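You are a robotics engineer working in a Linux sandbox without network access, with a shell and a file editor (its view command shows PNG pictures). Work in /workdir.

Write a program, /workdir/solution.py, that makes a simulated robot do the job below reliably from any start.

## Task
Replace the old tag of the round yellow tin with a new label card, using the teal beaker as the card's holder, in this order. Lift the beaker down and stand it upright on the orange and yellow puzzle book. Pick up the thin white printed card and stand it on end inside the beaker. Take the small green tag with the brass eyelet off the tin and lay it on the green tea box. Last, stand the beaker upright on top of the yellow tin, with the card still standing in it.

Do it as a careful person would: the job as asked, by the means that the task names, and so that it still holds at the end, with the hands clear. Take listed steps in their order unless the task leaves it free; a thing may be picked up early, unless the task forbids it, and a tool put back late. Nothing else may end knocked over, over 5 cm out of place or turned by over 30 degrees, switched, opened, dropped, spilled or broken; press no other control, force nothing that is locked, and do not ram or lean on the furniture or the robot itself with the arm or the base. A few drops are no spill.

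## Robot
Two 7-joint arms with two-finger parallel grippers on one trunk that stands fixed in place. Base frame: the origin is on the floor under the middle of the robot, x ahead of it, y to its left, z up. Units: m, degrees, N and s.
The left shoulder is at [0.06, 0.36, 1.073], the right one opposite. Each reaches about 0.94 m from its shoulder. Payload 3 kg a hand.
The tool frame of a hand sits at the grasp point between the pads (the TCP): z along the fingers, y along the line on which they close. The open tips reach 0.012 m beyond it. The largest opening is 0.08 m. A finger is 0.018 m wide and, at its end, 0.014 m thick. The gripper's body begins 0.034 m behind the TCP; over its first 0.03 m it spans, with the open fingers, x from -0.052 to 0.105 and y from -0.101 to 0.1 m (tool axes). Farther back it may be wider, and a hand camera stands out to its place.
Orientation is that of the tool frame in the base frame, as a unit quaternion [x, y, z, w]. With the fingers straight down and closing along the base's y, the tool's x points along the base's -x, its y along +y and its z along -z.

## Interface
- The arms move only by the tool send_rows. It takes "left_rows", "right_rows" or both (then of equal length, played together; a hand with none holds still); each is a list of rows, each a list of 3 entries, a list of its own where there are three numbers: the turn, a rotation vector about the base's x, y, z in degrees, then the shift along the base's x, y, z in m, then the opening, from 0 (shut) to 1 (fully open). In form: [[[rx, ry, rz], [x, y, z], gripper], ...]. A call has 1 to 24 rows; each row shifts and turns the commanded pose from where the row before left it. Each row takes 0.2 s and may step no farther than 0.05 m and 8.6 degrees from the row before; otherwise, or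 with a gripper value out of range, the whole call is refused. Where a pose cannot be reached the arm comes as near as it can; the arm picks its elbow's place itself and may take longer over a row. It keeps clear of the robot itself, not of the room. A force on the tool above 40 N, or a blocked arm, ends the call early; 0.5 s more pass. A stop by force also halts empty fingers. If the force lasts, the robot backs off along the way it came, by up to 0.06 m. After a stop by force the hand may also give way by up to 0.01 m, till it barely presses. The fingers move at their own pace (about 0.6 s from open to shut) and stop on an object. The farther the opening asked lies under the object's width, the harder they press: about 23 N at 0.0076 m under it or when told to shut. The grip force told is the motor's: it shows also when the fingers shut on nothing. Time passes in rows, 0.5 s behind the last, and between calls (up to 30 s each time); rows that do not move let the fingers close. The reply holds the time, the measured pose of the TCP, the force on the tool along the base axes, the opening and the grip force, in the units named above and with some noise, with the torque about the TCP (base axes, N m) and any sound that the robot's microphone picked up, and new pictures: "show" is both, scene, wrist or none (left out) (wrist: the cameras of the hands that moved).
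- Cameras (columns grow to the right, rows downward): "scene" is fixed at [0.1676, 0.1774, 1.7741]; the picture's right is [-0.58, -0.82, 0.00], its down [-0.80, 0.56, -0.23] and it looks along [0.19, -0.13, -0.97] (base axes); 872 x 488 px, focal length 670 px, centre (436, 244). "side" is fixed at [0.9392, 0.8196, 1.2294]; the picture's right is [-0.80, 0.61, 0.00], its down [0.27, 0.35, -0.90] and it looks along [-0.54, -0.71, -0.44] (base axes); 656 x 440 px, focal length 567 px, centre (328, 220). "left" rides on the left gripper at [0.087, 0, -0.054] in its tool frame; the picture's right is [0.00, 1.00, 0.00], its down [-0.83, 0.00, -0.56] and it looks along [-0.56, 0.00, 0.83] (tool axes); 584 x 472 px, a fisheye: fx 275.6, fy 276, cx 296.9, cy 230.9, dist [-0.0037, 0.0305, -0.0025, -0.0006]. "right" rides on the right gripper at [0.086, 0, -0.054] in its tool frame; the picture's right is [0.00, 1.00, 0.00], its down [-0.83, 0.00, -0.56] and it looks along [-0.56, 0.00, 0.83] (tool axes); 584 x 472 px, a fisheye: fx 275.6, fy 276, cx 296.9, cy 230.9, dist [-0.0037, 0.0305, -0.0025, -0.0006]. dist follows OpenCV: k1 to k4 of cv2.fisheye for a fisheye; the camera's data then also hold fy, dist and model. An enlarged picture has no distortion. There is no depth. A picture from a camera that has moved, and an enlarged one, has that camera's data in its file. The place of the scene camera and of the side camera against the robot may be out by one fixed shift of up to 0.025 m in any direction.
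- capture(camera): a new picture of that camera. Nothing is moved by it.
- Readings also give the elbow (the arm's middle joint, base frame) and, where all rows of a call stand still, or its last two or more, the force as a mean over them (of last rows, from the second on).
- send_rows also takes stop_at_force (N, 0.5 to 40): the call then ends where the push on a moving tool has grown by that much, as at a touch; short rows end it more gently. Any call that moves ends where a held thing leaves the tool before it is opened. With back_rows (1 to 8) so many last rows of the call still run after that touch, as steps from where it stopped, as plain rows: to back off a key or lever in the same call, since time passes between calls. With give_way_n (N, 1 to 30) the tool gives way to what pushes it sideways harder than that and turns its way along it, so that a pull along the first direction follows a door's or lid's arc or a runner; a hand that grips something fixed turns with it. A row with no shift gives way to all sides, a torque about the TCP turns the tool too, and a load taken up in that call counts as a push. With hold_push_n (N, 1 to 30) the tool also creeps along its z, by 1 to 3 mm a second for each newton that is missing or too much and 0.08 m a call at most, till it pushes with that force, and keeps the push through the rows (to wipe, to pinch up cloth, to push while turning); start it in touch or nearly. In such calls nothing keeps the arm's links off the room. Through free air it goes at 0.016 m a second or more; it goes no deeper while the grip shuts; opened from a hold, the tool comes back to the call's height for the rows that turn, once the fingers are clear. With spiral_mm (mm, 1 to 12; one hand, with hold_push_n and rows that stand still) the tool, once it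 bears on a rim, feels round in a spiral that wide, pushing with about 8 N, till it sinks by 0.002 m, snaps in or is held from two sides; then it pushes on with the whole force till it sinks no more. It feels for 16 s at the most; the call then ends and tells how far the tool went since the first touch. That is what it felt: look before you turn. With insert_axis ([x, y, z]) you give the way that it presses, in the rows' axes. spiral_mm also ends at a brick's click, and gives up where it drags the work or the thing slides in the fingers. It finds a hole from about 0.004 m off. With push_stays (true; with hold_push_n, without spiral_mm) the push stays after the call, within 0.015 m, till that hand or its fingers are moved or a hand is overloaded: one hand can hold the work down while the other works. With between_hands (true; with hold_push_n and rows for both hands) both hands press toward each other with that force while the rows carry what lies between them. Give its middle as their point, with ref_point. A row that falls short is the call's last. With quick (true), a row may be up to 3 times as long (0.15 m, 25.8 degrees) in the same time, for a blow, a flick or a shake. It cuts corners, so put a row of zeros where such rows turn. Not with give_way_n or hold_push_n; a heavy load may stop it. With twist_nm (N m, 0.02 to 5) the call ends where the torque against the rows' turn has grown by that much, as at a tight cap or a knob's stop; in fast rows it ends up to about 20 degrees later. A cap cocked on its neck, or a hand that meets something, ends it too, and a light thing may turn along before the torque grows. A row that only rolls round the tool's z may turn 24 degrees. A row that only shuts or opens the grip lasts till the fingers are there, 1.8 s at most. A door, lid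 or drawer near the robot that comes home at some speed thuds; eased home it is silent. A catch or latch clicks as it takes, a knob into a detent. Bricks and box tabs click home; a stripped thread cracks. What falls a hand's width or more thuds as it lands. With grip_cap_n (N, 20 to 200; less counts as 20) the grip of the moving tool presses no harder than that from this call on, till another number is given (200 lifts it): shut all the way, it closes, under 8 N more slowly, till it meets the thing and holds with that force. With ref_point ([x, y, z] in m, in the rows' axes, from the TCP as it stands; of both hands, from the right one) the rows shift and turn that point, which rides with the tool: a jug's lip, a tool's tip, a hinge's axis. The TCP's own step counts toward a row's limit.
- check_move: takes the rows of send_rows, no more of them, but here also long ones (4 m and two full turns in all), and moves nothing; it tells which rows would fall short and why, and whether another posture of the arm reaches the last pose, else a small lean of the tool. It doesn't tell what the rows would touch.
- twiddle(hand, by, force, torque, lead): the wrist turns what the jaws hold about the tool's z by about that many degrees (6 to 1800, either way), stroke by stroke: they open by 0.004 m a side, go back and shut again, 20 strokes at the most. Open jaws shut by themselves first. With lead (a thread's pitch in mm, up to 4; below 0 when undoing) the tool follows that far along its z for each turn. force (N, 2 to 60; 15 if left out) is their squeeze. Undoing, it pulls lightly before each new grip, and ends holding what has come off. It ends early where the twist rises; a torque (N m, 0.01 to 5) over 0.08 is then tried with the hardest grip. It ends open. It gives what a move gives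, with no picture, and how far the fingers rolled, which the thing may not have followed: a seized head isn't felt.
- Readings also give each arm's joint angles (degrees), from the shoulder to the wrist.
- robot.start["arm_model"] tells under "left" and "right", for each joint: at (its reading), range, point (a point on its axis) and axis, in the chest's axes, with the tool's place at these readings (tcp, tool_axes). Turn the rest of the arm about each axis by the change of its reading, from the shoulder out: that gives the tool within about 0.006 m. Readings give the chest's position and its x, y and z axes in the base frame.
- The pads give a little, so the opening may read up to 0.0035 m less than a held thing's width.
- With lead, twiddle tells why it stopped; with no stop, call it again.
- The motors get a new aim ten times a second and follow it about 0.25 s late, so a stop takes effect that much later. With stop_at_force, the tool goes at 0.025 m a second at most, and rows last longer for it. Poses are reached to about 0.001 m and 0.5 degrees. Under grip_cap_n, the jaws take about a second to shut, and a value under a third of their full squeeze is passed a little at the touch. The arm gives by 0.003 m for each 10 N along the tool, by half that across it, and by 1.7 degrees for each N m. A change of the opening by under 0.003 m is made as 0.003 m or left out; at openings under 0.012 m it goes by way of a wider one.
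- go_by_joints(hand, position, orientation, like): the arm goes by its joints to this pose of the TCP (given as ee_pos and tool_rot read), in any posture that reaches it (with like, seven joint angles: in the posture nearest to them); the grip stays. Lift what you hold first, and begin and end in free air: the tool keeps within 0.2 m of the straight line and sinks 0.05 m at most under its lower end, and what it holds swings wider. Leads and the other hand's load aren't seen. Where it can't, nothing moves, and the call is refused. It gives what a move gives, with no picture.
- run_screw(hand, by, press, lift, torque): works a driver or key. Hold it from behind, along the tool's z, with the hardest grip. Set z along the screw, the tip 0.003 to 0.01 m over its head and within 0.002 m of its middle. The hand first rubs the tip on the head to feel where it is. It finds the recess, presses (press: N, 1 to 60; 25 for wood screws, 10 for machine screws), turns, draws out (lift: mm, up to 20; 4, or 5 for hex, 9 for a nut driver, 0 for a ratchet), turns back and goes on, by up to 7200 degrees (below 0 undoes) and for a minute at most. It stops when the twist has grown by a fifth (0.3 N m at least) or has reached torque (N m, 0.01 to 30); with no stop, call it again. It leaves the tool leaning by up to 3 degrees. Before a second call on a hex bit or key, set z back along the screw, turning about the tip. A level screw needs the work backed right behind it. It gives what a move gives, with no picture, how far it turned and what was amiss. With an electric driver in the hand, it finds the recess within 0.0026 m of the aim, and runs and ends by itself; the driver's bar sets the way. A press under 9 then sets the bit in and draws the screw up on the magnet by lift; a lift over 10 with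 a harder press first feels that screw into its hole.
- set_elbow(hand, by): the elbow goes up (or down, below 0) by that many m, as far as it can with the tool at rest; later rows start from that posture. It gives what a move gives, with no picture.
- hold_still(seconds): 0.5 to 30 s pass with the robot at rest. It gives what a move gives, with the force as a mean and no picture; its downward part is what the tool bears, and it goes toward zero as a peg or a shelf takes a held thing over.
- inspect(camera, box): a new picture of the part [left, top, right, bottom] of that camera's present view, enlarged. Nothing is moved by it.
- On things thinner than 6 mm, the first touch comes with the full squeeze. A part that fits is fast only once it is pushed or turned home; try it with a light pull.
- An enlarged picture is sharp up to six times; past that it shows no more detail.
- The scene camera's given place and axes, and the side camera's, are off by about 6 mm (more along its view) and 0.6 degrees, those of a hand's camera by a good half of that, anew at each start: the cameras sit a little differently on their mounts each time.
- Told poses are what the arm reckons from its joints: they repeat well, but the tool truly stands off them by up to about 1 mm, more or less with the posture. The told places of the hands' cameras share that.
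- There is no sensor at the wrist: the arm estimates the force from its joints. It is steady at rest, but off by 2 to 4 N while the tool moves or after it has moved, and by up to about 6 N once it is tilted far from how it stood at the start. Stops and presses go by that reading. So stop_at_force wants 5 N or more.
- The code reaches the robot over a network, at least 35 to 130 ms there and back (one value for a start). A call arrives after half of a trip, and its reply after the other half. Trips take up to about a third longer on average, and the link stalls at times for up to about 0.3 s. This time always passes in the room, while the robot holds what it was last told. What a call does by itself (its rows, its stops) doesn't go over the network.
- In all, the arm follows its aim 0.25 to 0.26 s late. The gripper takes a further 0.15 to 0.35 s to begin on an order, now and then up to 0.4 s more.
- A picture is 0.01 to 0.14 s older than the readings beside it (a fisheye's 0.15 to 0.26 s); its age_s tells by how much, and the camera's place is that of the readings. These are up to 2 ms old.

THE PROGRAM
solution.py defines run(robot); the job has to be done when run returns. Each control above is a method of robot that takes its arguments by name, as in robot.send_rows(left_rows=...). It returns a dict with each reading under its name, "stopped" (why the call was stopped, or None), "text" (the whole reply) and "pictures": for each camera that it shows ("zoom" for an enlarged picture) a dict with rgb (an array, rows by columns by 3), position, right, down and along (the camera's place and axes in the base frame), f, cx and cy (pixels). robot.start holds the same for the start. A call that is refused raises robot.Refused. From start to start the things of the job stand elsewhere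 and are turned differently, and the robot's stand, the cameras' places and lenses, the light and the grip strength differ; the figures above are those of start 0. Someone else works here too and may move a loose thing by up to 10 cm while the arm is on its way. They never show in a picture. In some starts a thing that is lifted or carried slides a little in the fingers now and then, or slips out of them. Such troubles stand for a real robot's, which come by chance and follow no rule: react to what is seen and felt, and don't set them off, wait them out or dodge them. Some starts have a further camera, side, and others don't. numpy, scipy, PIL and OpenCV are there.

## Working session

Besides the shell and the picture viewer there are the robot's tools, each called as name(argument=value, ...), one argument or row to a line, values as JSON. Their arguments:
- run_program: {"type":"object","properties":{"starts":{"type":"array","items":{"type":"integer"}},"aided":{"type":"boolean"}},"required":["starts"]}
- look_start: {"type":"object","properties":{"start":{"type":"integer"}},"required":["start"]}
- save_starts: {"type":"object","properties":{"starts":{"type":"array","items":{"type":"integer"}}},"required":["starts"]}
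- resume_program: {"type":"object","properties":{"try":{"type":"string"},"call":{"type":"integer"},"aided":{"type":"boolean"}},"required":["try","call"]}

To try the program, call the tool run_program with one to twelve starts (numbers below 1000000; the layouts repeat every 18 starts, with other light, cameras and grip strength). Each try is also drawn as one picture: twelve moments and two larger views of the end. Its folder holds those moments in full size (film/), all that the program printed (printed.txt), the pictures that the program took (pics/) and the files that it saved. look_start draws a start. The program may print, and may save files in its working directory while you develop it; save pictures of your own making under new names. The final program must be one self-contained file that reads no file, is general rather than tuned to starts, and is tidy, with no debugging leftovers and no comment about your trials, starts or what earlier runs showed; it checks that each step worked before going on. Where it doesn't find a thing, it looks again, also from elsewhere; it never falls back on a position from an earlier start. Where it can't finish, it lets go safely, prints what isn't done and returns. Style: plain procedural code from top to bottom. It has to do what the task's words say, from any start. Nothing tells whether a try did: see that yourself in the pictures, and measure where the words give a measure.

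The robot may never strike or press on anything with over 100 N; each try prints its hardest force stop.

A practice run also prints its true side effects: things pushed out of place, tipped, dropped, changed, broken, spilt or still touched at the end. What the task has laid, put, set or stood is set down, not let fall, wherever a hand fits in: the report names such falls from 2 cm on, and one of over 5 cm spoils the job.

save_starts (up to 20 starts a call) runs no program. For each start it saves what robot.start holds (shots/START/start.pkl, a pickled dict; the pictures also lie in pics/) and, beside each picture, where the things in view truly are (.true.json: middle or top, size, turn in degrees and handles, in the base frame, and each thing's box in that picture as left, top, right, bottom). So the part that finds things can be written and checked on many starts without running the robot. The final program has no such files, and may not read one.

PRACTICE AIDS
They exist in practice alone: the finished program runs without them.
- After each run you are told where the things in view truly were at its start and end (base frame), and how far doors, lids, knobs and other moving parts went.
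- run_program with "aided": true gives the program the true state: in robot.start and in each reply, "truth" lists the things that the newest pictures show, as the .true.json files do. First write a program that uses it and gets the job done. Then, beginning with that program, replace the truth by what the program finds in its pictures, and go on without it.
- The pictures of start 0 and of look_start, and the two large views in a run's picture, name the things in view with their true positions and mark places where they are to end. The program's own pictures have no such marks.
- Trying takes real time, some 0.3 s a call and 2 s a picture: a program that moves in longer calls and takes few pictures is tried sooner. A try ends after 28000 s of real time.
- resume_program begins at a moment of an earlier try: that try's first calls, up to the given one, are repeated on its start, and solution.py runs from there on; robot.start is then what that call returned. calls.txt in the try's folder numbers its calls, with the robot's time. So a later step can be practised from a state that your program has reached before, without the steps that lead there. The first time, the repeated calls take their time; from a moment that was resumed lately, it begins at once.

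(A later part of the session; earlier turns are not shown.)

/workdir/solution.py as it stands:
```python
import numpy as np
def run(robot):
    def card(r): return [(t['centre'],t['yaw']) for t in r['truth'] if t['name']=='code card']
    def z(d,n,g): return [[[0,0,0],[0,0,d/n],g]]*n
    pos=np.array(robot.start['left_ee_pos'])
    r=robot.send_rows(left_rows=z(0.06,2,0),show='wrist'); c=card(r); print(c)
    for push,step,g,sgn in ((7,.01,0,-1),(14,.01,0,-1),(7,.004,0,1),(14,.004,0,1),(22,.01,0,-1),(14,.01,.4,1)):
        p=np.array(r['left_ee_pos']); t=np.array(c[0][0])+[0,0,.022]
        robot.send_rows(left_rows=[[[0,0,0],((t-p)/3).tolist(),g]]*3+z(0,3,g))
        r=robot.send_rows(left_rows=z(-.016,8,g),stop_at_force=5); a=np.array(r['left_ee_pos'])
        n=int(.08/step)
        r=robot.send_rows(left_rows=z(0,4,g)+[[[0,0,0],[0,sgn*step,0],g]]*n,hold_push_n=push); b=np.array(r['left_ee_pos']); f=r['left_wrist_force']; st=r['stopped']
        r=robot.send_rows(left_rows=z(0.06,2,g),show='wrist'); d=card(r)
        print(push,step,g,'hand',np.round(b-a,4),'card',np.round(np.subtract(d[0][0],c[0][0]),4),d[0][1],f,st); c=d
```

```bash
cd /workdir && awk -F'[][]' '$2+0>494' runs/017_start2/log.txt | grep -v -E "VIEW|search (book|tin|tea|beaker|tag)|park|survey" | cut -c1-200 | grep -v -E "^\[ 6[3-9]" | tail -48
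```

```text
[ 523.5] locate card . 0.6313713851713181  -> True [0.3197 0.5202 0.6314] yaw 89.9 lean 0.0 s 1.00 TRUE err [0.7 0.2 1.4] 0.1s
[ 523.5] table_edge . [0.3197 0.5202 0.6314] [0. 1. 0.]  -> [0.3197 0.5412 0.6314]  0.0s
[ 523.5] check right hand would fall short: row 1, 2, 3, 4, 5, 6 (row 1: the arm is stretched; short by 0.121 m and 7.0 degrees; another posture of the arm reaches the last pose)
[ 523.5] check left hand would fall short: row 2, 3, 4, 5, 6 (row 2: joint 6, 7 at its end (1 is at the shoulder); short by 0.064 m and 75.0 degrees; another posture of the arm reaches 
[ 523.5] check right hand would fall short: row 1, 2, 3, 4, 5, 6 (row 1: the arm is stretched; short by 0.121 m and 7.0 degrees; another posture of the arm reaches the last pose)
[ 523.5] check left hand would fall short: row 2, 3, 4, 5, 6 (row 2: joint 6, 7 at its end (1 is at the shoulder); short by 0.076 m and 152.0 degrees; another posture of the arm reaches
[ 523.5] PRINT Trouble: no hand can get at the card
[ 525.4] set_grip left 0.052000000000000005  -> 0.052  2.1s
[ 550.9] search card . . None .  -> [0.3192 0.5196 0.6308] yaw 90.1 lean 0.0 s 0.99  TRUE err [ 0.2 -0.4  0.8] 3.0s
[ 550.9] clearing card 0.08 .  -> [0.32   0.46   0.6314]  0.0s
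[ 565.6] move left [0.3448 0.5354 0.7808] z[ 0.  0. -1.]y[-0.52  0.85  0.  ]  -> False at [0.3443 0.5351 0.7815] q [-29, 11, -2, 166, 2, 3, -1] F [0.6, 2.6, -0.7] o 0.08 4.5s
[ 565.6] travel left [0.3448 0.5354 0.7808] z[ 0.  0. -1.]y[-0.52  0.85  0.  ]  -> None at [0.3443 0.5351 0.7815] q [-29, 11, -2, 166, 2, 3, -1] F [0.6, 2.6, -0.7] o 0.08 27.5s
[ 566.8] search card . . None  -> [0.3191 0.5202 0.6314] yaw 89.8 lean 0.0 s 1.00  TRUE err [0.1 0.2 1.4] 0.0s
[ 566.8] locate card . 0.6313713851713181  -> True [0.3191 0.5202 0.6314] yaw 89.8 lean 0.0 s 1.00 TRUE err [0.1 0.2 1.4] 0.0s
[ 566.8] table_edge . [0.3191 0.5202 0.6314] [0. 1. 0.]  -> [0.3191 0.5412 0.6314]  0.0s
[ 566.8] check right hand would fall short: row 1, 2, 3, 4, 5, 6 (row 1: the arm would meet the other arm; short by 0.212 m and 13.0 degrees; another posture of the arm reaches the last
[ 566.8] first_reachable . card  -> plan left cost 2.40   z [-0. -1.  0.] y [-0. -0. -1.]  1.7s
[ 569.0] set_grip left 0.02  -> 0.02  3.2s
[ 569.9] travel left [0.3447 0.5359 0.7814] z[ 0.  0. -1.]y[-0.53  0.85  0.  ]  -> None at [0.3445 0.536  0.7814] q [-29, 11, -2, 166, 2, 3, -1] F [1.2, 2.8, 0.5] o 0.02 1.9s
[ 571.2] search card . . None  -> [0.319  0.5202 0.6305] yaw 89.8 lean 0.0 s 1.00  TRUE err [0.  0.2 0.5] 0.1s
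[ 571.2] locate card .  -> True [0.319  0.5202 0.6305] yaw 89.8 lean 0.0 s 1.00 TRUE err [0.  0.2 0.5] 0.1s
[ 575.0] move left [0.3193 0.5967 0.8005] z[-0. -1.  0.]y[-0. -0. -1.]  -> False at [0.3195 0.5962 0.801 ] q [-88, 54, 27, 112, 17, 100, -64] F [-0.4, 3.3, -1.2] o 0.02 7.5s
[ 576.5] move left [0.3193 0.5967 0.6705] z[-0. -1.  0.]y[-0. -0. -1.]  -> False at [0.3192 0.5967 0.6701] q [-83, 74, 21, 96, 12, 97, -68] F [-2.0, 3.2, -0.8] o 0.02 3.0s
[ 578.9] move left [0.3192 0.5916 0.6314] z[-0. -1.  0.]y[-0. -0. -1.]  -> False at [0.3194 0.5912 0.6314] q [-81, 80, 20, 90, 12, 97, -69] F [-0.1, 4.2, 0.6] o 0.02 2.3s
[ 580.3] move left [0.3191 0.5666 0.6314] z[-0. -1.  0.]y[-0. -0. -1.] {'step': 0.008} -> False at [0.3184 0.5661 0.6315] q [-82, 78, 21, 96, 11, 92, -68] F [-1.5, 4.3, -1.5] o 0.02 3.0s
[ 581.5] set_grip left 0  -> 0.0005  2.7s
[ 582.4] move left [0.3191 0.5666 0.6334] z[-0. -1.  0.]y[-0. -0. -1.]  -> False at [0.3194 0.5671 0.6337] q [-83, 78, 21, 96, 11, 92, -68] F [-0.2, 5.5, 0.5] o 0.0005 2.1s
[ 583.5] move left [0.3191 0.5757 0.6334] z[-0. -1.  0.]y[-0. -0. -1.] {'step': 0.006} -> False at [0.3187 0.5754 0.6336] q [-82, 79, 21, 94, 11, 94, -68] F [-0.1, 4.8, -1.4] o 0.0005 2.5s
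[ 584.3] move left [0.3191 0.5757 0.6314] z[-0. -1.  0.]y[-0. -0. -1.]  -> False at [0.3192 0.576  0.6313] q [-82, 79, 21, 94, 11, 94, -69] F [-2.2, 3.3, -0.2] o 0.0005 2.0s
[ 585.5] set_grip left 0.02  -> 0.0195  2.7s
[ 586.8] move left [0.3191 0.5577 0.6314] z[-0. -1.  0.]y[-0. -0. -1.] {'step': 0.008} -> False at [0.3189 0.5574 0.6315] q [-82, 78, 21, 98, 11, 91, -69] F [0.2, 4.6, -2.6] o 0.0195 2.9s
[ 588.1] set_grip left 0  -> 0.0008  3.3s
[ 588.1] take_hold left card  -> None  0.0s
[ 589.3] move left [0.3188 0.5574 0.6515] {'step': 0.01} -> False at [0.3188 0.5578 0.6511] q [-83, 74, 22, 101, 12, 91, -68] F [-2.4, 3.7, -2.9] o 0.0008 3.8s
[ 590.8] move left [0.3188 0.5578 0.7563]  -> False at [0.319  0.557  0.7561] q [-86, 58, 25, 115, 16, 93, -67] F [-1.2, 6.0, -2.1] o 0.0008 4.5s
[ 594.5] travel left [0.319  0.5292 0.7609] z[ 0.  0. -1.]y[-0.53  0.85  0.  ]  -> None at [0.3188 0.5296 0.7613] q [-31, 16, 7, 166, 37, -3, -29] F [-0.8, 0.4, -0.2] o 0.0008 18.0s
[ 602.5] travel left [ 0.3717 -0.3264  0.8385] z[ 0.  0. -1.]y[0.99 0.11 0.  ]  -> None at [ 0.372  -0.3254  0.8385] q [71, 53, -8, 72, 8, 55, -22] F [1.1, 3.5, 0.2] o 0.0008 29.0s
[ 603.8] locate beaker . 0.6893832747550986  -> True [ 0.3731 -0.3253  0.6894] yaw 0.7 lean 0.0 s 0.64 TRUE err [0.1 0.7 1.4] 0.0s
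[ 608.2] PRINT Trouble: the right hand cannot reach [ 0.105 -0.355  0.909]
[ 617.8] move left [0.3188 0.5574 0.6615] z[-0.01 -1.   -0.  ]y[-0.  0. -1.]  -> False at [0.3189 0.557  0.6617] q [-49, 70, -8, 100, 38, 104, -89] F [-1.1, 4.3, -0.4] o 0.0008 4.0s
[ 617.8] travel left [0.3188 0.5574 0.6615] z[-0.01 -1.   -0.  ]y[-0.  0. -1.]  -> None at [0.3189 0.557  0.6617] q [-49, 70, -8, 100, 38, 104, -89] F [-1.1, 4.3, -0.4] o 0.0008 35.3s
[ 617.8] STOP call 249 stopped in row 1 (left hand): the force on the tool passed its limit at 40 N (the readings are from after the 
[ 618.9] STOP call 250 stopped in row 2 (left hand): touch li
[ 620.0] move left [0.3187 0.5573 0.6314] {'step': 0.004, 'feel': 6} -> True at [0.3185 0.5571 0.6449] q [-50, 72, -8, 97, 38, 103, -89] F [-3.4, 2.1, 0.7] o 0.0008 3.6s
[ 621.2] set_grip left 0.0208  -> 0.0173  4.0s
[ 621.2] let_go 0.0208  -> None  4.0s
[ 623.5] set_grip left 0.0293  -> 0.0278  5.9s
[ 625.0] SOUND heard: thud
```

```bash
cd /workdir && ls && wc -l src/*.py && cat build.sh && cat src/p0_head.py
```

```text
build.sh
corr.pkl
corr2.pkl
dev
ed.py
ev.py
fcorr.pkl
final.py
ld.py
lst.py
lv.py
mont.py
pics
px.pkl
runs
shots
sm.sh
solution.py
src
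start0
t1.py
t10.py
t11.py
t12.py
t13.py
t14.py
t15.py
t16.py
t17.py
t2.py
t20.py
t21.py
t22.py
t23.py
t24.py
t3.py
t30.py
t31.py
t32.py
t4.py
t5.py
t6.py
t7.py
t8.py
t9.py
v
vis0.py
   80 src/dbg.py
  128 src/p0_head.py
  340 src/p1_see.py
  429 src/p2_move.py
  438 src/p3_steps.py
 1415 total
#!/bin/bash
# build.sh final | build.sh ["[(thing,carry,tilt[,share]),...]" [seed]]
cd /workdir; cat src/p[0-9]*.py > final.py
if [ "$1" = final ]; then cp final.py solution.py; else cat final.py src/dbg.py | sed "s/__FORCE__/${1:-[]}/; s/__SEED__/${2:-0}/" > solution.py; fi
python -m pyflakes final.py 2>/dev/null; python -c "import ast;ast.parse(open('/workdir/solution.py').read())"; wc -l final.py
"""Re-label the yellow tin: beaker onto the book, card into the beaker, old tag
onto the tea box, beaker with the card onto the tin.

Everything is found with the two hand cameras, by fitting the known outline of
each thing to the edges of its colour. Lengths are in m, angles in degrees.
"""
from contextlib import suppress
from itertools import product

import cv2
import numpy as np
from scipy import ndimage, optimize
from scipy.spatial.transform import Rotation

STEPS = {
    "book": "stand the beaker on the puzzle book",
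    "card": "stand the card in the beaker",
    "tag": "lay the tag on the tea box",
    "tin": "stand the beaker on the tin",
}
ROUNDS = 9  # how often the table is surveyed at the most
FOOTING = {"book": 0.04, "tin": 0.012}  # how far off their middles the beaker may stand
# To set a thing down: how far it may have slid in the fingers, how far beyond its place to feel for it, and by what steps.
LANDING = {"beaker": (0.026, 0.01, 0.002), "card": (0.004, 0.0, 0.001), "tag": (0.011, 0.0, 0.0008)}

UP = np.array([0.0, 0.0, 1.0])
DOWN = np.diag([-1.0, 1.0, -1.0])
HANDS = ("left", "right")
SHOULDER = {"left": np.array([0.06, 0.36, 1.073]), "right": np.array([0.06, -0.36, 1.073])}
PARK = {"left": np.array([0.35, 0.5, 1.15]), "right": np.array([0.25, -0.62, 1.15])}
EASY_POSTURE = {"left": [-20, -45, 0, 146, 0, 79, -20], "right": [-50, -45, 0, 146, 0, 79, -50]}
SURVEY = [
    {"left": (np.array([0.35, 0.5, 1.2]), 0), "right": (np.array([0.35, -0.05, 1.2]), 0)},
    {"left": (np.array([0.65, 0.45, 1.2]), -15), "right": (np.array([0.62, -0.05, 1.2]), -15)},
    {"left": (np.array([0.35, 0.15, 1.2]), 0), "right": (np.array([0.3, -0.45, 1.2]), 0)},
]
WORKSPACE = np.array([[0.2, -0.7, 0.5], [1.0, 0.75, 0.95]])
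MAP_CORNER, MAP_SIZE = np.array([0.0, -0.9]), (115, 180)
MAP_GRID = np.dstack([*np.indices(MAP_SIZE) * 0.01, np.zeros(MAP_SIZE)]) + [*MAP_CORNER, 0]
ROBOT_DECK = (0.18, 0.75)  # how far ahead and how high the robot's own stand reaches

state = {}


class Trouble(Exception):
    """A step did not go as planned; the scene has to be looked at afresh."""


# ---------------------------------------------------------------- geometry

def unit(vector):
    return vector / np.linalg.norm(vector, axis=-1, keepdims=True)


def turn(axis, angle):
    return Rotation.from_euler(axis, angle, degrees=True).as_matrix()


def heading(vector):
    return np.degrees(np.arctan2(vector[1], vector[0]))


def direction(angle):
    return turn("z", angle)[:, 0]


def pointing(yaw, tilt=0.0):
    """Tool axes with the fingers down, then leaning by tilt toward the heading yaw."""
    return turn("z", yaw) @ turn("y", -tilt) @ DOWN


def righting(vector):
    """The least turn that makes a unit vector vertical."""
    return Rotation.align_vectors([UP], [vector])[0].as_matrix()


def wrap(angle, period=360):
    return (angle + period / 2) % period - period / 2


def lean(vector):
    """Angle between a unit vector and the vertical."""
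    return np.degrees(np.arccos(np.clip(vector[2], -1, 1)))


def apart(a, b):
    """Horizontal distance."""
    return np.linalg.norm((a - b)[..., :2], axis=-1)


def block(length, width, height, x=0.0, z=0.0):
    return np.array([[x + i * length / 2, j * width / 2, z + k * height / 2]
                     for i in (-1, 1) for j in (-1, 1) for k in (-1, 1)])


def lathe(*profile):
    angles = np.linspace(0, 2 * np.pi, 48, endpoint=False)
    return np.array([[r * np.cos(a), r * np.sin(a), z] for r, z in profile for a in angles])


EYELET = lathe((0.0107, 0.0015), (0.0068, 0.0127))

# Each thing is a list of convex parts round its middle, each with its colour.
PARTS = {
    "beaker": [(lathe((0.0288, -0.0495), (0.0348, 0.05)), "green")],
    "tin": [(lathe((0.0335, -0.025), (0.035, -0.023), (0.035, 0.023), (0.0335, 0.025)), "yellow")],
    "tea box": [(block(0.1, 0.065, 0.075), "green")],
    "tea box top": [(block(0.1, 0.065, 0.001, z=0.037), "deep green")],
    "book": [(block(0.13, 0.138, 0.002, 0.034, 0.003), "yellow"), (block(0.068, 0.138, 0.002, -0.065, 0.003), "orange")],
    "card": [(block(0.085, 0.055, 0.0008), "white")],
    "tag": [(EYELET, "brass"), (block(0.0592, 0.0493, 0.002), "green")],
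    "eyelet": [(EYELET, "brass")],
}
ON_TABLE = {"book": 0.0045, "tin": 0.025, "tea box": 0.0375}  # how high their middles are
TAG_BASE = 0.0017  # from the middle of the tag's plate down to what it lies on
FLAT = [turn("z", yaw) for yaw in range(0, 180, 15)]
LYING = [turn("z", yaw) @ turn("y", 86.5) for yaw in range(0, 360, 20)]
TURNS = {
    "beaker": [np.eye(3)] + LYING,
    "tin": [np.eye(3)],
    "tea box": FLAT,
    "tea box top": FLAT,
    "book": FLAT + [turn("z", 180) @ flat for flat in FLAT],
    "card": FLAT,
    "tag": FLAT,
    "eyelet": [np.eye(3)],
}
```

```bash
cd /workdir && cat src/p1_see.py
```

```text
# ---------------------------------------------------------------- pictures

def project(view, points):
    local = (points - view["eye"]) @ view["axes"].T
    radius = np.hypot(local[..., 0], local[..., 1]) + 1e-9
    angle = np.arctan2(radius, local[..., 2])
    bent = angle * np.polyval([*view["dist"][::-1], 1.0], angle ** 2)
    return local[..., :2] * (bent / radius)[..., None] * view["focal"] + view["centre"]


def sample(image, pixels):
    """Values of an image at pixels of any array shape; zero outside."""
    flat = pixels.reshape(-1, 2).astype(np.float32)
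    padded = np.pad(flat, ((0, -len(flat) % 256), (0, 0))).reshape(-1, 256, 2)
    values = cv2.remap(image, padded, None, cv2.INTER_LINEAR).reshape(-1, *image.shape[2:])
    return values[:len(flat)].reshape(pixels.shape[:-1] + image.shape[2:])


def ramp(value, zero, one):
    return np.clip((value - zero) / (one - zero), 0, 1)


def chroma(rgb):
    """Log ratios of red to green and of green to blue, and the log brightness."""
    red, green, blue = np.moveaxis(np.log(cv2.GaussianBlur(rgb.astype(np.float32), (0, 0), 0.8) + 5), 2, 0)
    return red - green, green - blue, green


def colour_cast(views):
    """The camera's cast, judged by the wood of the table."""
    warm, gold, light = np.concatenate([chroma(view["rgb"]) for view in views], axis=1)
    wood = (abs(warm - 0.3) < 0.2) & (abs(gold - 0.36) < 0.24) & (light > 4.5)
    if wood.mean() < 0.03:
        return 0.0, 0.0
    return float(np.median(warm[wood])) - 0.27, float(np.median(gold[wood])) - 0.34


def bare_wood(like_wood, light):
    """Of the wood-coloured pixels, the large smooth stretches that are no darker than their surroundings."""
    blurred = [cv2.GaussianBlur(each.astype(np.float32), (0, 0), 25) for each in (light * like_wood, like_wood)]
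    smooth = cv2.morphologyEx(light, cv2.MORPH_GRADIENT, np.ones((3, 3))) < 0.16
    mask = like_wood & smooth & (light > blurred[0] / (blurred[1] + 1e-4) - 0.28)
    labels = ndimage.label(ndimage.binary_opening(mask, np.ones((5, 5))))[0]
    return (labels > 0) & (np.bincount(labels.ravel())[labels] > 1200)


def develop(view):
    """Apply the camera's calibration, and rate every pixel for each colour."""
    camera = state["cameras"][view["hand"]]
    view["axes"] = camera["turn"].T @ view["told axes"]
    view["eye"] = view["told eye"] + camera["shift"] @ view["told axes"]
    warm, gold, light = chroma(view["rgb"])
    warm, gold = warm - camera["cast"][0], gold - camera["cast"][1]
    off_wood = gold - 1.3 * warm
    rows, columns = np.indices(light.shape)
    free = (np.hypot(columns - view["centre"][0], rows - view["centre"][1]) < 305) & (rows > 4) & (rows < 315)
    colours = {
        "green": ramp(off_wood, 0.06, 0.18) * ramp(warm, 0.16, 0.06) * ramp(gold, -0.12, -0.05)
        * ramp(light, 2.9, 3.3) * ramp(light, 5.2, 5.0),
        "yellow": ramp(off_wood, 0.1, 0.28) * ramp(warm, 0.04, 0.12) * ramp(light, 4.1, 4.4),
        "brass": ramp(gold, 0.4, 0.6) * ramp(off_wood, 0.0, 0.2) * ramp(warm, -0.04, 0.08),
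        "orange": ramp(off_wood, -0.14, -0.26) * ramp(light + warm, 4.7, 5.0),
        "white": ramp(np.hypot(warm, gold), 0.24, 0.14) * ramp(light, 4.7, 5.1),
        "wood": bare_wood((abs(off_wood - 0.02) < 0.13) & (warm > 0.16) & (light > 4.2) & free, light),
        "free": free,
    }
    colours["deep green"] = colours["green"] * ramp(warm, -0.03, -0.15)
    view["colours"] = {name: value.astype(np.float32) for name, value in colours.items()}
    view["linear"] = (view["rgb"].astype(np.float32) / 255) ** 2.2
    return view


def raw_view(reply, hand):
    picture = reply["pictures"][hand]
    left, _, right = np.linalg.svd(np.array([picture[axis] for axis in ("right", "down", "along")], float))
    return {
        "hand": hand, "rgb": picture["rgb"], "told axes": left @ right, "told eye": np.array(picture["position"], float),
        "focal": np.array([picture["f"], picture["fy"]]), "centre": np.array([picture["cx"], picture["cy"]]) - 0.5,
        "dist": np.array(picture["dist"], float),
        "tcp": np.array(reply[hand + "_ee_pos"]), "tool": Rotation.from_quat(reply[hand + "_tool_rot"]).as_matrix(),
    }


# Edges of an open finger in tool axes (mm): two ends, and whether it is known which side is lighter.
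FINGER_EDGES = [
    ((8.5, 49.4, 9), (8.5, 49.4, -4), True), ((6.5, 48.5, -5.5), (-7.5, 48.5, -5.5), True),
    ((8.5, 54.6, -4), (8.5, 54.6, 9), False), ((8.5, 66.3, -20.5), (8.5, 57, -6.5), False),
    ((8.5, 67, -30), (8.5, 67, -23), False), ((8.5, 54, 10.3), (8.5, 42, 10.3), False),
    ((8.5, 5, -32.6), (8.5, 38, -32.6), False),
]


def camera_shift(views):
    """How far a hand camera sits off its told place, judged by where it sees its own open fingers."""
    view = {**views[0], "eye": views[0]["told eye"]}
    grey = np.mean([np.log(each["rgb"].mean(axis=2) + 20) for each in views], axis=0).astype(np.float32)
    first, last, signed = (np.array(column) for column in zip(*FINGER_EDGES))
    points = np.linspace(first, last, 8).reshape(-1, 3) / 1000
    ways = np.tile(last - first, (8, 1)) / 1e5
    points = (np.vstack([points, points * [1, -1, 1]]) + [0, 0.0005, 0]) @ view["tool"].T + view["tcp"]
    ways = np.vstack([ways, ways * [-1, 1, -1]]) @ view["tool"].T
    normals = unit(project(view, points + ways) - project(view, points))[:, ::-1] * [1, -1]
    best = np.zeros(3)
    for step, blur in ((0.0018, 3.0), (0.0004, 1.5), (0.0001, 1.0)):
        smooth = cv2.GaussianBlur(grey, (0, 0), blur)
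        slope = np.dstack([cv2.Sobel(smooth, -1, 1, 0), cv2.Sobel(smooth, -1, 0, 1)]) * blur * 0.47
        shifts = best + np.mgrid[-8:9, -8:9, -8:9].reshape(3, -1).T * step
        pixels = project(view, points - (shifts @ view["told axes"])[:, None])
        edge = np.tanh((sample(slope, pixels) * normals).sum(axis=2))
        best = shifts[np.where(np.tile(signed, 16), 2 * edge, abs(edge)).mean(axis=1).argmax()]
    return best


# ---------------------------------------------------------------- finding things in pictures

def outline(view, corners, count):
    """Evenly spread points on the outline of a convex body, and the way outward at each."""
    sight = corners - view["eye"]
    ahead = unit(sight.mean(axis=0))
    across = unit(np.cross(ahead, view["axes"][1] + 0.01))
    flat = np.stack([sight @ across, sight @ np.cross(ahead, across)], axis=1) / np.maximum(sight @ ahead, 0.01)[:, None]
    first = cv2.convexHull((flat * 1000).astype(np.float32), returnPoints=False).ravel()
    last = np.roll(first, -1)
    lengths = np.linalg.norm(flat[last] - flat[first], axis=1)
    marks = (np.arange(count) + 0.5) * lengths.sum() / count
    side = np.searchsorted(lengths.cumsum(), marks)
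    ways = (corners[last] - corners[first])[side]
    points = corners[last[side]] - ways * ((lengths.cumsum()[side] - marks) / lengths[side])[:, None]
    outward = unit(np.cross(points - view["eye"], ways))
    return points, outward * np.sign(((points - corners.mean(axis=0)) * outward).sum())


def likeness(name, views, axes, middles, margin):
    """For each middle, 0 to 1: does the thing's colour lie just inside its outline there, and not just outside?"""
    scores = []
    for corners, colour in PARTS[name]:
        total, seen = 0.0, 0.0
        for view in views:
            points, outward = outline(view, corners @ axes.T + middles[0], 28)
            gap = max(margin, 2.2 * np.linalg.norm(middles[0] - view["eye"]) / view["focal"][0])
            pixels = project(view, np.stack([points - gap * outward, points + gap * outward]) + (middles - middles[0])[:, None, None])
            inside, outside = np.moveaxis(sample(view["colours"][colour], pixels), 1, 0)
            free = sample(view["colours"]["free"], pixels[:, 1])
            total = total + (inside * (1 - 0.7 * outside) * free).mean(axis=1)
            seen = seen + free.mean(axis=1)
        scores.append(total / np.maximum(seen, 0.6 * len(views)))
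    return np.prod(scores, axis=0) ** (1 / len(scores))


def edge_offsets(view, colour, pixels, normals, reach):
    """Along each normal: how far off the border of the colour lies (pixels), and how clear it is."""
    steps = np.arange(-reach - 4, reach + 5)
    profile = sample(view["colours"][colour], pixels[:, None] + steps[:, None] * normals[:, None])
    drop = ndimage.correlate1d(profile, np.array([1, 1, 1, 0.5, 0, -0.5, -1, -1, -1]) / 3.5)[:, 4:-4]
    best = (drop * (1 - 0.4 * (steps[4:-4] / reach) ** 2)).argmax(axis=1)
    offsets = steps[4:-4][best].astype(float)
    for _ in range(2):
        line = sample(view["linear"], pixels[:, None] + (offsets[:, None] + np.arange(-3, 4))[..., None] * normals[:, None])
        contrast = line[:, :1] - line[:, -1:]
        share = ((line[:, 1:-1] - line[:, -1:]) * contrast).sum(axis=2) / ((contrast ** 2).sum(axis=2) + 1e-8)
        offsets += np.clip(share, 0, 1).sum(axis=1) - 2.5
    visible = np.linalg.norm(line[:, 0] ** 0.45 - line[:, -1] ** 0.45, axis=1)
    free = sample(view["colours"]["free"], pixels + (offsets[:, None] + 3) * normals)
    return offsets, ramp(drop[np.arange(len(best)), best], 0.25, 0.6) * ramp(visible, 0.03, 0.1) * free


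def fit(name, views, axes, middle, keep_level=False):
    """Shift a pose, and turn it about the vertical, till the outline lies on the edges."""
    stiffness = np.diag(1 / np.array([*np.radians([0.3, 0.3, 20]), 0.02, 0.02, 1e-5 if keep_level else 0.02]) ** 2)
    change = np.zeros(6)
    for span in (0.014, 0.01, 0.007, 0.004, 0.002, 0.002):
        slopes, offsets, weights, scales = [], [], [], []
        for view in views:
            pixel_size = np.linalg.norm(middle - view["eye"]) / view["focal"][0]
            for corners, colour in PARTS[name]:
                points, outward = outline(view, corners @ axes.T + middle, 70)
                pixels = project(view, points)
                normals = (project(view, points + 1e-4 * outward) - pixels) / 1e-4
                gain = np.linalg.norm(normals, axis=1)
                reach = int(max(3, span / pixel_size))
                offset, clear = edge_offsets(view, colour, pixels, normals / gain[:, None], reach)
                slopes.append(np.hstack([np.cross(points - middle, outward), outward]))
                offsets.append(offset / gain)
                weights.append(0.1 * clear / (pixel_size ** 2 + 0.0003 ** 2))
                scales.append(reach / gain / 3.5)
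        slopes, offsets, weights, scales = (np.concatenate(each) for each in (slopes, offsets, weights, scales))
        step = np.zeros(6)
        for _ in range(6):
            trust = weights / (1 + ((offsets - slopes @ step) / scales) ** 2) ** 2
            step = np.linalg.solve(slopes.T @ (slopes * trust[:, None]) + stiffness,
                                   slopes.T @ (trust * offsets) - stiffness @ change)
        change += step
        axes, middle = Rotation.from_rotvec(step[:3]).as_matrix() @ axes, middle + step[3:]
    return {"axes": axes, "middle": middle, "score": likeness(name, views, axes, middle[None], 0.002)[0]}


def search(name, views, box, turns=None, taken=()):
    """The best fitting pose of a thing with its middle in the box and outside the taken spheres, or None.

    A box without height fixes the thing's level.
    """
    grid = np.stack(np.meshgrid(*(np.arange(low, high + 0.005, 0.01) for low, high in box.T), indexing="ij"), axis=-1)
    corners, colour = PARTS[name][0]
    total, seen = 0.0, 0.0
    for view in views:
        pixels = project(view, grid + corners[:, 2].mean() * UP)
        free = sample(view["colours"]["free"], pixels)
        total, seen = total + free * sample(view["colours"][colour], pixels), seen + free
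    coloured = total > 0.55 * np.maximum(seen, 0.6 * len(views))
    spots = grid[ndimage.binary_dilation(coloured, iterations=2)]
    for middle, radius in taken:
        spots = spots[np.linalg.norm(spots - middle, axis=1) > radius]
    cells = np.unique(np.floor(spots / 0.06), axis=0, return_inverse=True)[1].ravel()
    guesses = []
    for cell in np.unique(cells):
        middles = spots[cells == cell]
        middles = middles[np.argsort(np.linalg.norm(middles - middles.mean(axis=0), axis=1))]
        for axes in turns or TURNS[name]:
            scores = likeness(name, views, axes, middles, 0.006)
            guesses.append((scores.max(), axes, middles[scores.argmax()]))
    guesses.sort(key=lambda guess: -guess[0])
    poses = [fit(name, views, axes, middle, box[0, 2] == box[1, 2]) for _, axes, middle in guesses[:6]]
    return max(poses, key=lambda pose: pose["score"], default=None)


def camera_turns(views, landmarks):
    """How each hand camera sits askew: the turns that make all views agree on where the landmarks are."""
    sights = []
    for (number, (name, pose)), view in product(enumerate(landmarks.items()), views):
        seen = fit(name, [view], pose["axes"], pose["middle"])
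        if seen["score"] > 0.6:
            sights.append((view, number, unit(seen["middle"] - view["eye"]) @ view["axes"].T))

    def misses(unknown):
        turns, middles = dict(zip(HANDS, Rotation.from_rotvec(unknown[:6].reshape(2, 3)))), unknown[6:].reshape(-1, 3)
        return np.concatenate([unknown[:6] / 0.006] + [
            (turns[view["hand"]].apply(sight) - unit(middles[number] - view["eye"]) @ view["axes"].T) / 0.0007
            for view, number, sight in sights])

    first = np.concatenate([np.zeros(6)] + [pose["middle"] for pose in landmarks.values()])
    best = optimize.least_squares(misses, first, loss="soft_l1", x_scale=0.01).x
    return dict(zip(HANDS, Rotation.from_rotvec(best[:6].reshape(2, 3)).as_matrix()))


def contrast(view, points, outward):
    """Log colour just inside these points of an outline, less that just outside."""
    gap = 1.6 * np.linalg.norm(points - view["eye"], axis=-1, keepdims=True) / view["focal"][0]
    inside, outside = (np.log(sample(view["linear"], project(view, points + side * gap * outward)) + 0.004)
                       for side in (-1, 1))
    return inside - outside


def card_in_fingers(view, tcp, tool):
    """The pose in tool axes of a card pinched by another hand, from its three free edges."""
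    sides = [[0.0275, 0, z] for z in np.linspace(-0.015, 0.04, 12)]
    points = np.vstack([sides, np.multiply(sides, [-1, 1, 1]), [[x, 0, 0.0425] for x in np.linspace(-0.025, 0.025, 16)]])
    outward = np.repeat([[1, 0, 0], [-1, 0, 0], [0, 0, 1]], [12, 12, 16], axis=0)
    best = np.array([0.0, 0.03, 0.0])
    for steps in ((0.002, 0.002, 2.5), (0.0004, 0.0004, 0.4)):
        tries = best + np.mgrid[-10:11, -13:14, -12:13].reshape(3, -1).T * steps
        axes = turn("y", tries[:, 2:])
        middles = tries[:, :1] * [1, 0, 0] + tries[:, 1:2] * [0, 0, 1]
        seen = contrast(view, (points @ axes.transpose(0, 2, 1) + middles[:, None]) @ tool.T + tcp,
                        outward @ axes.transpose(0, 2, 1) @ tool.T)
        scores = np.tanh(np.linalg.norm(seen, axis=2) / 2).mean(axis=1) + 0.3 * np.tanh(seen.mean(axis=2)).mean(axis=1)
        best = tries[scores.argmax()]
    return {"axes": axes[scores.argmax()], "middle": middles[scores.argmax()], "score": scores.max()}


def card_top_edge(views, beaker):
    """The upper edge of a card standing in the beaker: a light line against the dark inside."""
    yaw, offset, height = np.mgrid[0:180:3, -0.018:0.0181:0.001, -0.012:0.015:0.0015].reshape(3, -1, 1)
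    along = np.hstack([np.cos(np.radians(yaw)), np.sin(np.radians(yaw)), 0 * yaw])
    across = np.cross(UP, along)
    middles = beaker["middle"] + (0.05 + height) * UP + offset * across
    points = middles[:, None] + np.linspace(-0.019, 0.019, 12)[:, None] * along[:, None]
    scores = 0.0
    for view in views:
        red = np.log(view["linear"][..., 0] + 0.004)
        aside = unit(np.cross(points - view["eye"], along[:, None])) * 0.003
        line, one, other = (sample(red, project(view, points + side * aside)) for side in (0, -1, 1))
        scores = scores + np.percentile(2 * line - np.minimum(one, other) - np.maximum(line, np.maximum(one, other)), 20, axis=1)
    best = scores.argmax()
    return {"middle": middles[best], "yaw": yaw[best, 0], "score": scores[best] / len(views)}


def table_edge(view, point, outward):
    """Where the table ends, straight outward from a point near its edge."""
    steps = np.arange(-0.03, 0.2, 0.001)
    across = np.r_[point[:2], state["table"]] + np.linspace(-0.07, 0.07, 29)[:, None] * np.cross(UP, outward)
    wood = sample(view["colours"]["wood"], project(view, across + steps[:, None, None] * outward)).mean(axis=1) > 0.2
    if not wood.any():
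        raise Trouble("the table's edge is not to be seen")
    return point + steps[wood].max() * outward


# ---------------------------------------------------------------- what stands on the table

def cells(points):
    """Indices of the map's cells under these points."""
    index = np.round((points[..., :2] - MAP_CORNER) / 0.01).astype(int)
    return tuple(np.moveaxis(np.clip(index, 0, np.subtract(MAP_SIZE, 1)), -1, 0))


def corners_of(name, pose):
    return np.vstack([corners for corners, _ in PARTS[name]]) @ pose["axes"].T + pose["middle"]


def footprint(corners, margin=0):
    mask = np.zeros(MAP_SIZE, np.uint8)
    cv2.fillConvexPoly(mask, cv2.convexHull(np.stack(cells(corners)[::-1], axis=1).astype(np.int32)), 1)
    return ndimage.maximum_filter(mask, 2 * margin + 1) > 0


def silhouette(view, corners):
    mask = np.zeros(view["rgb"].shape[:2], np.uint8)
    return cv2.fillConvexPoly(mask, cv2.convexHull(project(view, corners).astype(np.int32)), 1) > 0


def ground(view, book):
    """Where the picture shows the bare table, or the book that lies flat on it."""
    colours, patch = view["colours"], np.ones((5, 5))
    mask = colours["wood"] > 0
    if book:
        cover = ndimage.binary_closing(np.maximum(colours["yellow"], colours["orange"]) > 0.5, patch)
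        mask = ndimage.binary_closing(mask | cover & silhouette(view, corners_of("book", book)), patch)
    return mask * colours["free"]


def carve(views, table, book):
    """A height map, and where the table is: space is free wherever some view sees the ground through it."""
    grid = MAP_GRID[:, :, None] + (table + 0.01 * np.arange(23))[:, None] * UP
    free = sum(sample(ground(view, book), project(view, grid)) for view in views) > 0.5
    heights = table + 0.01 * np.cumprod(~free, axis=2).sum(axis=2)
    top = footprint(cv2.boxPoints(cv2.minAreaRect(grid[free[..., 0], 0, :2].astype(np.float32))))
    heights[~ndimage.binary_erosion(top, iterations=2) & (ndimage.minimum_filter(heights, 5) <= table)] = table
    heights[~top] = table
    heights[MAP_GRID[..., 0] < ROBOT_DECK[0]] = ROBOT_DECK[1]
    return heights, top
```

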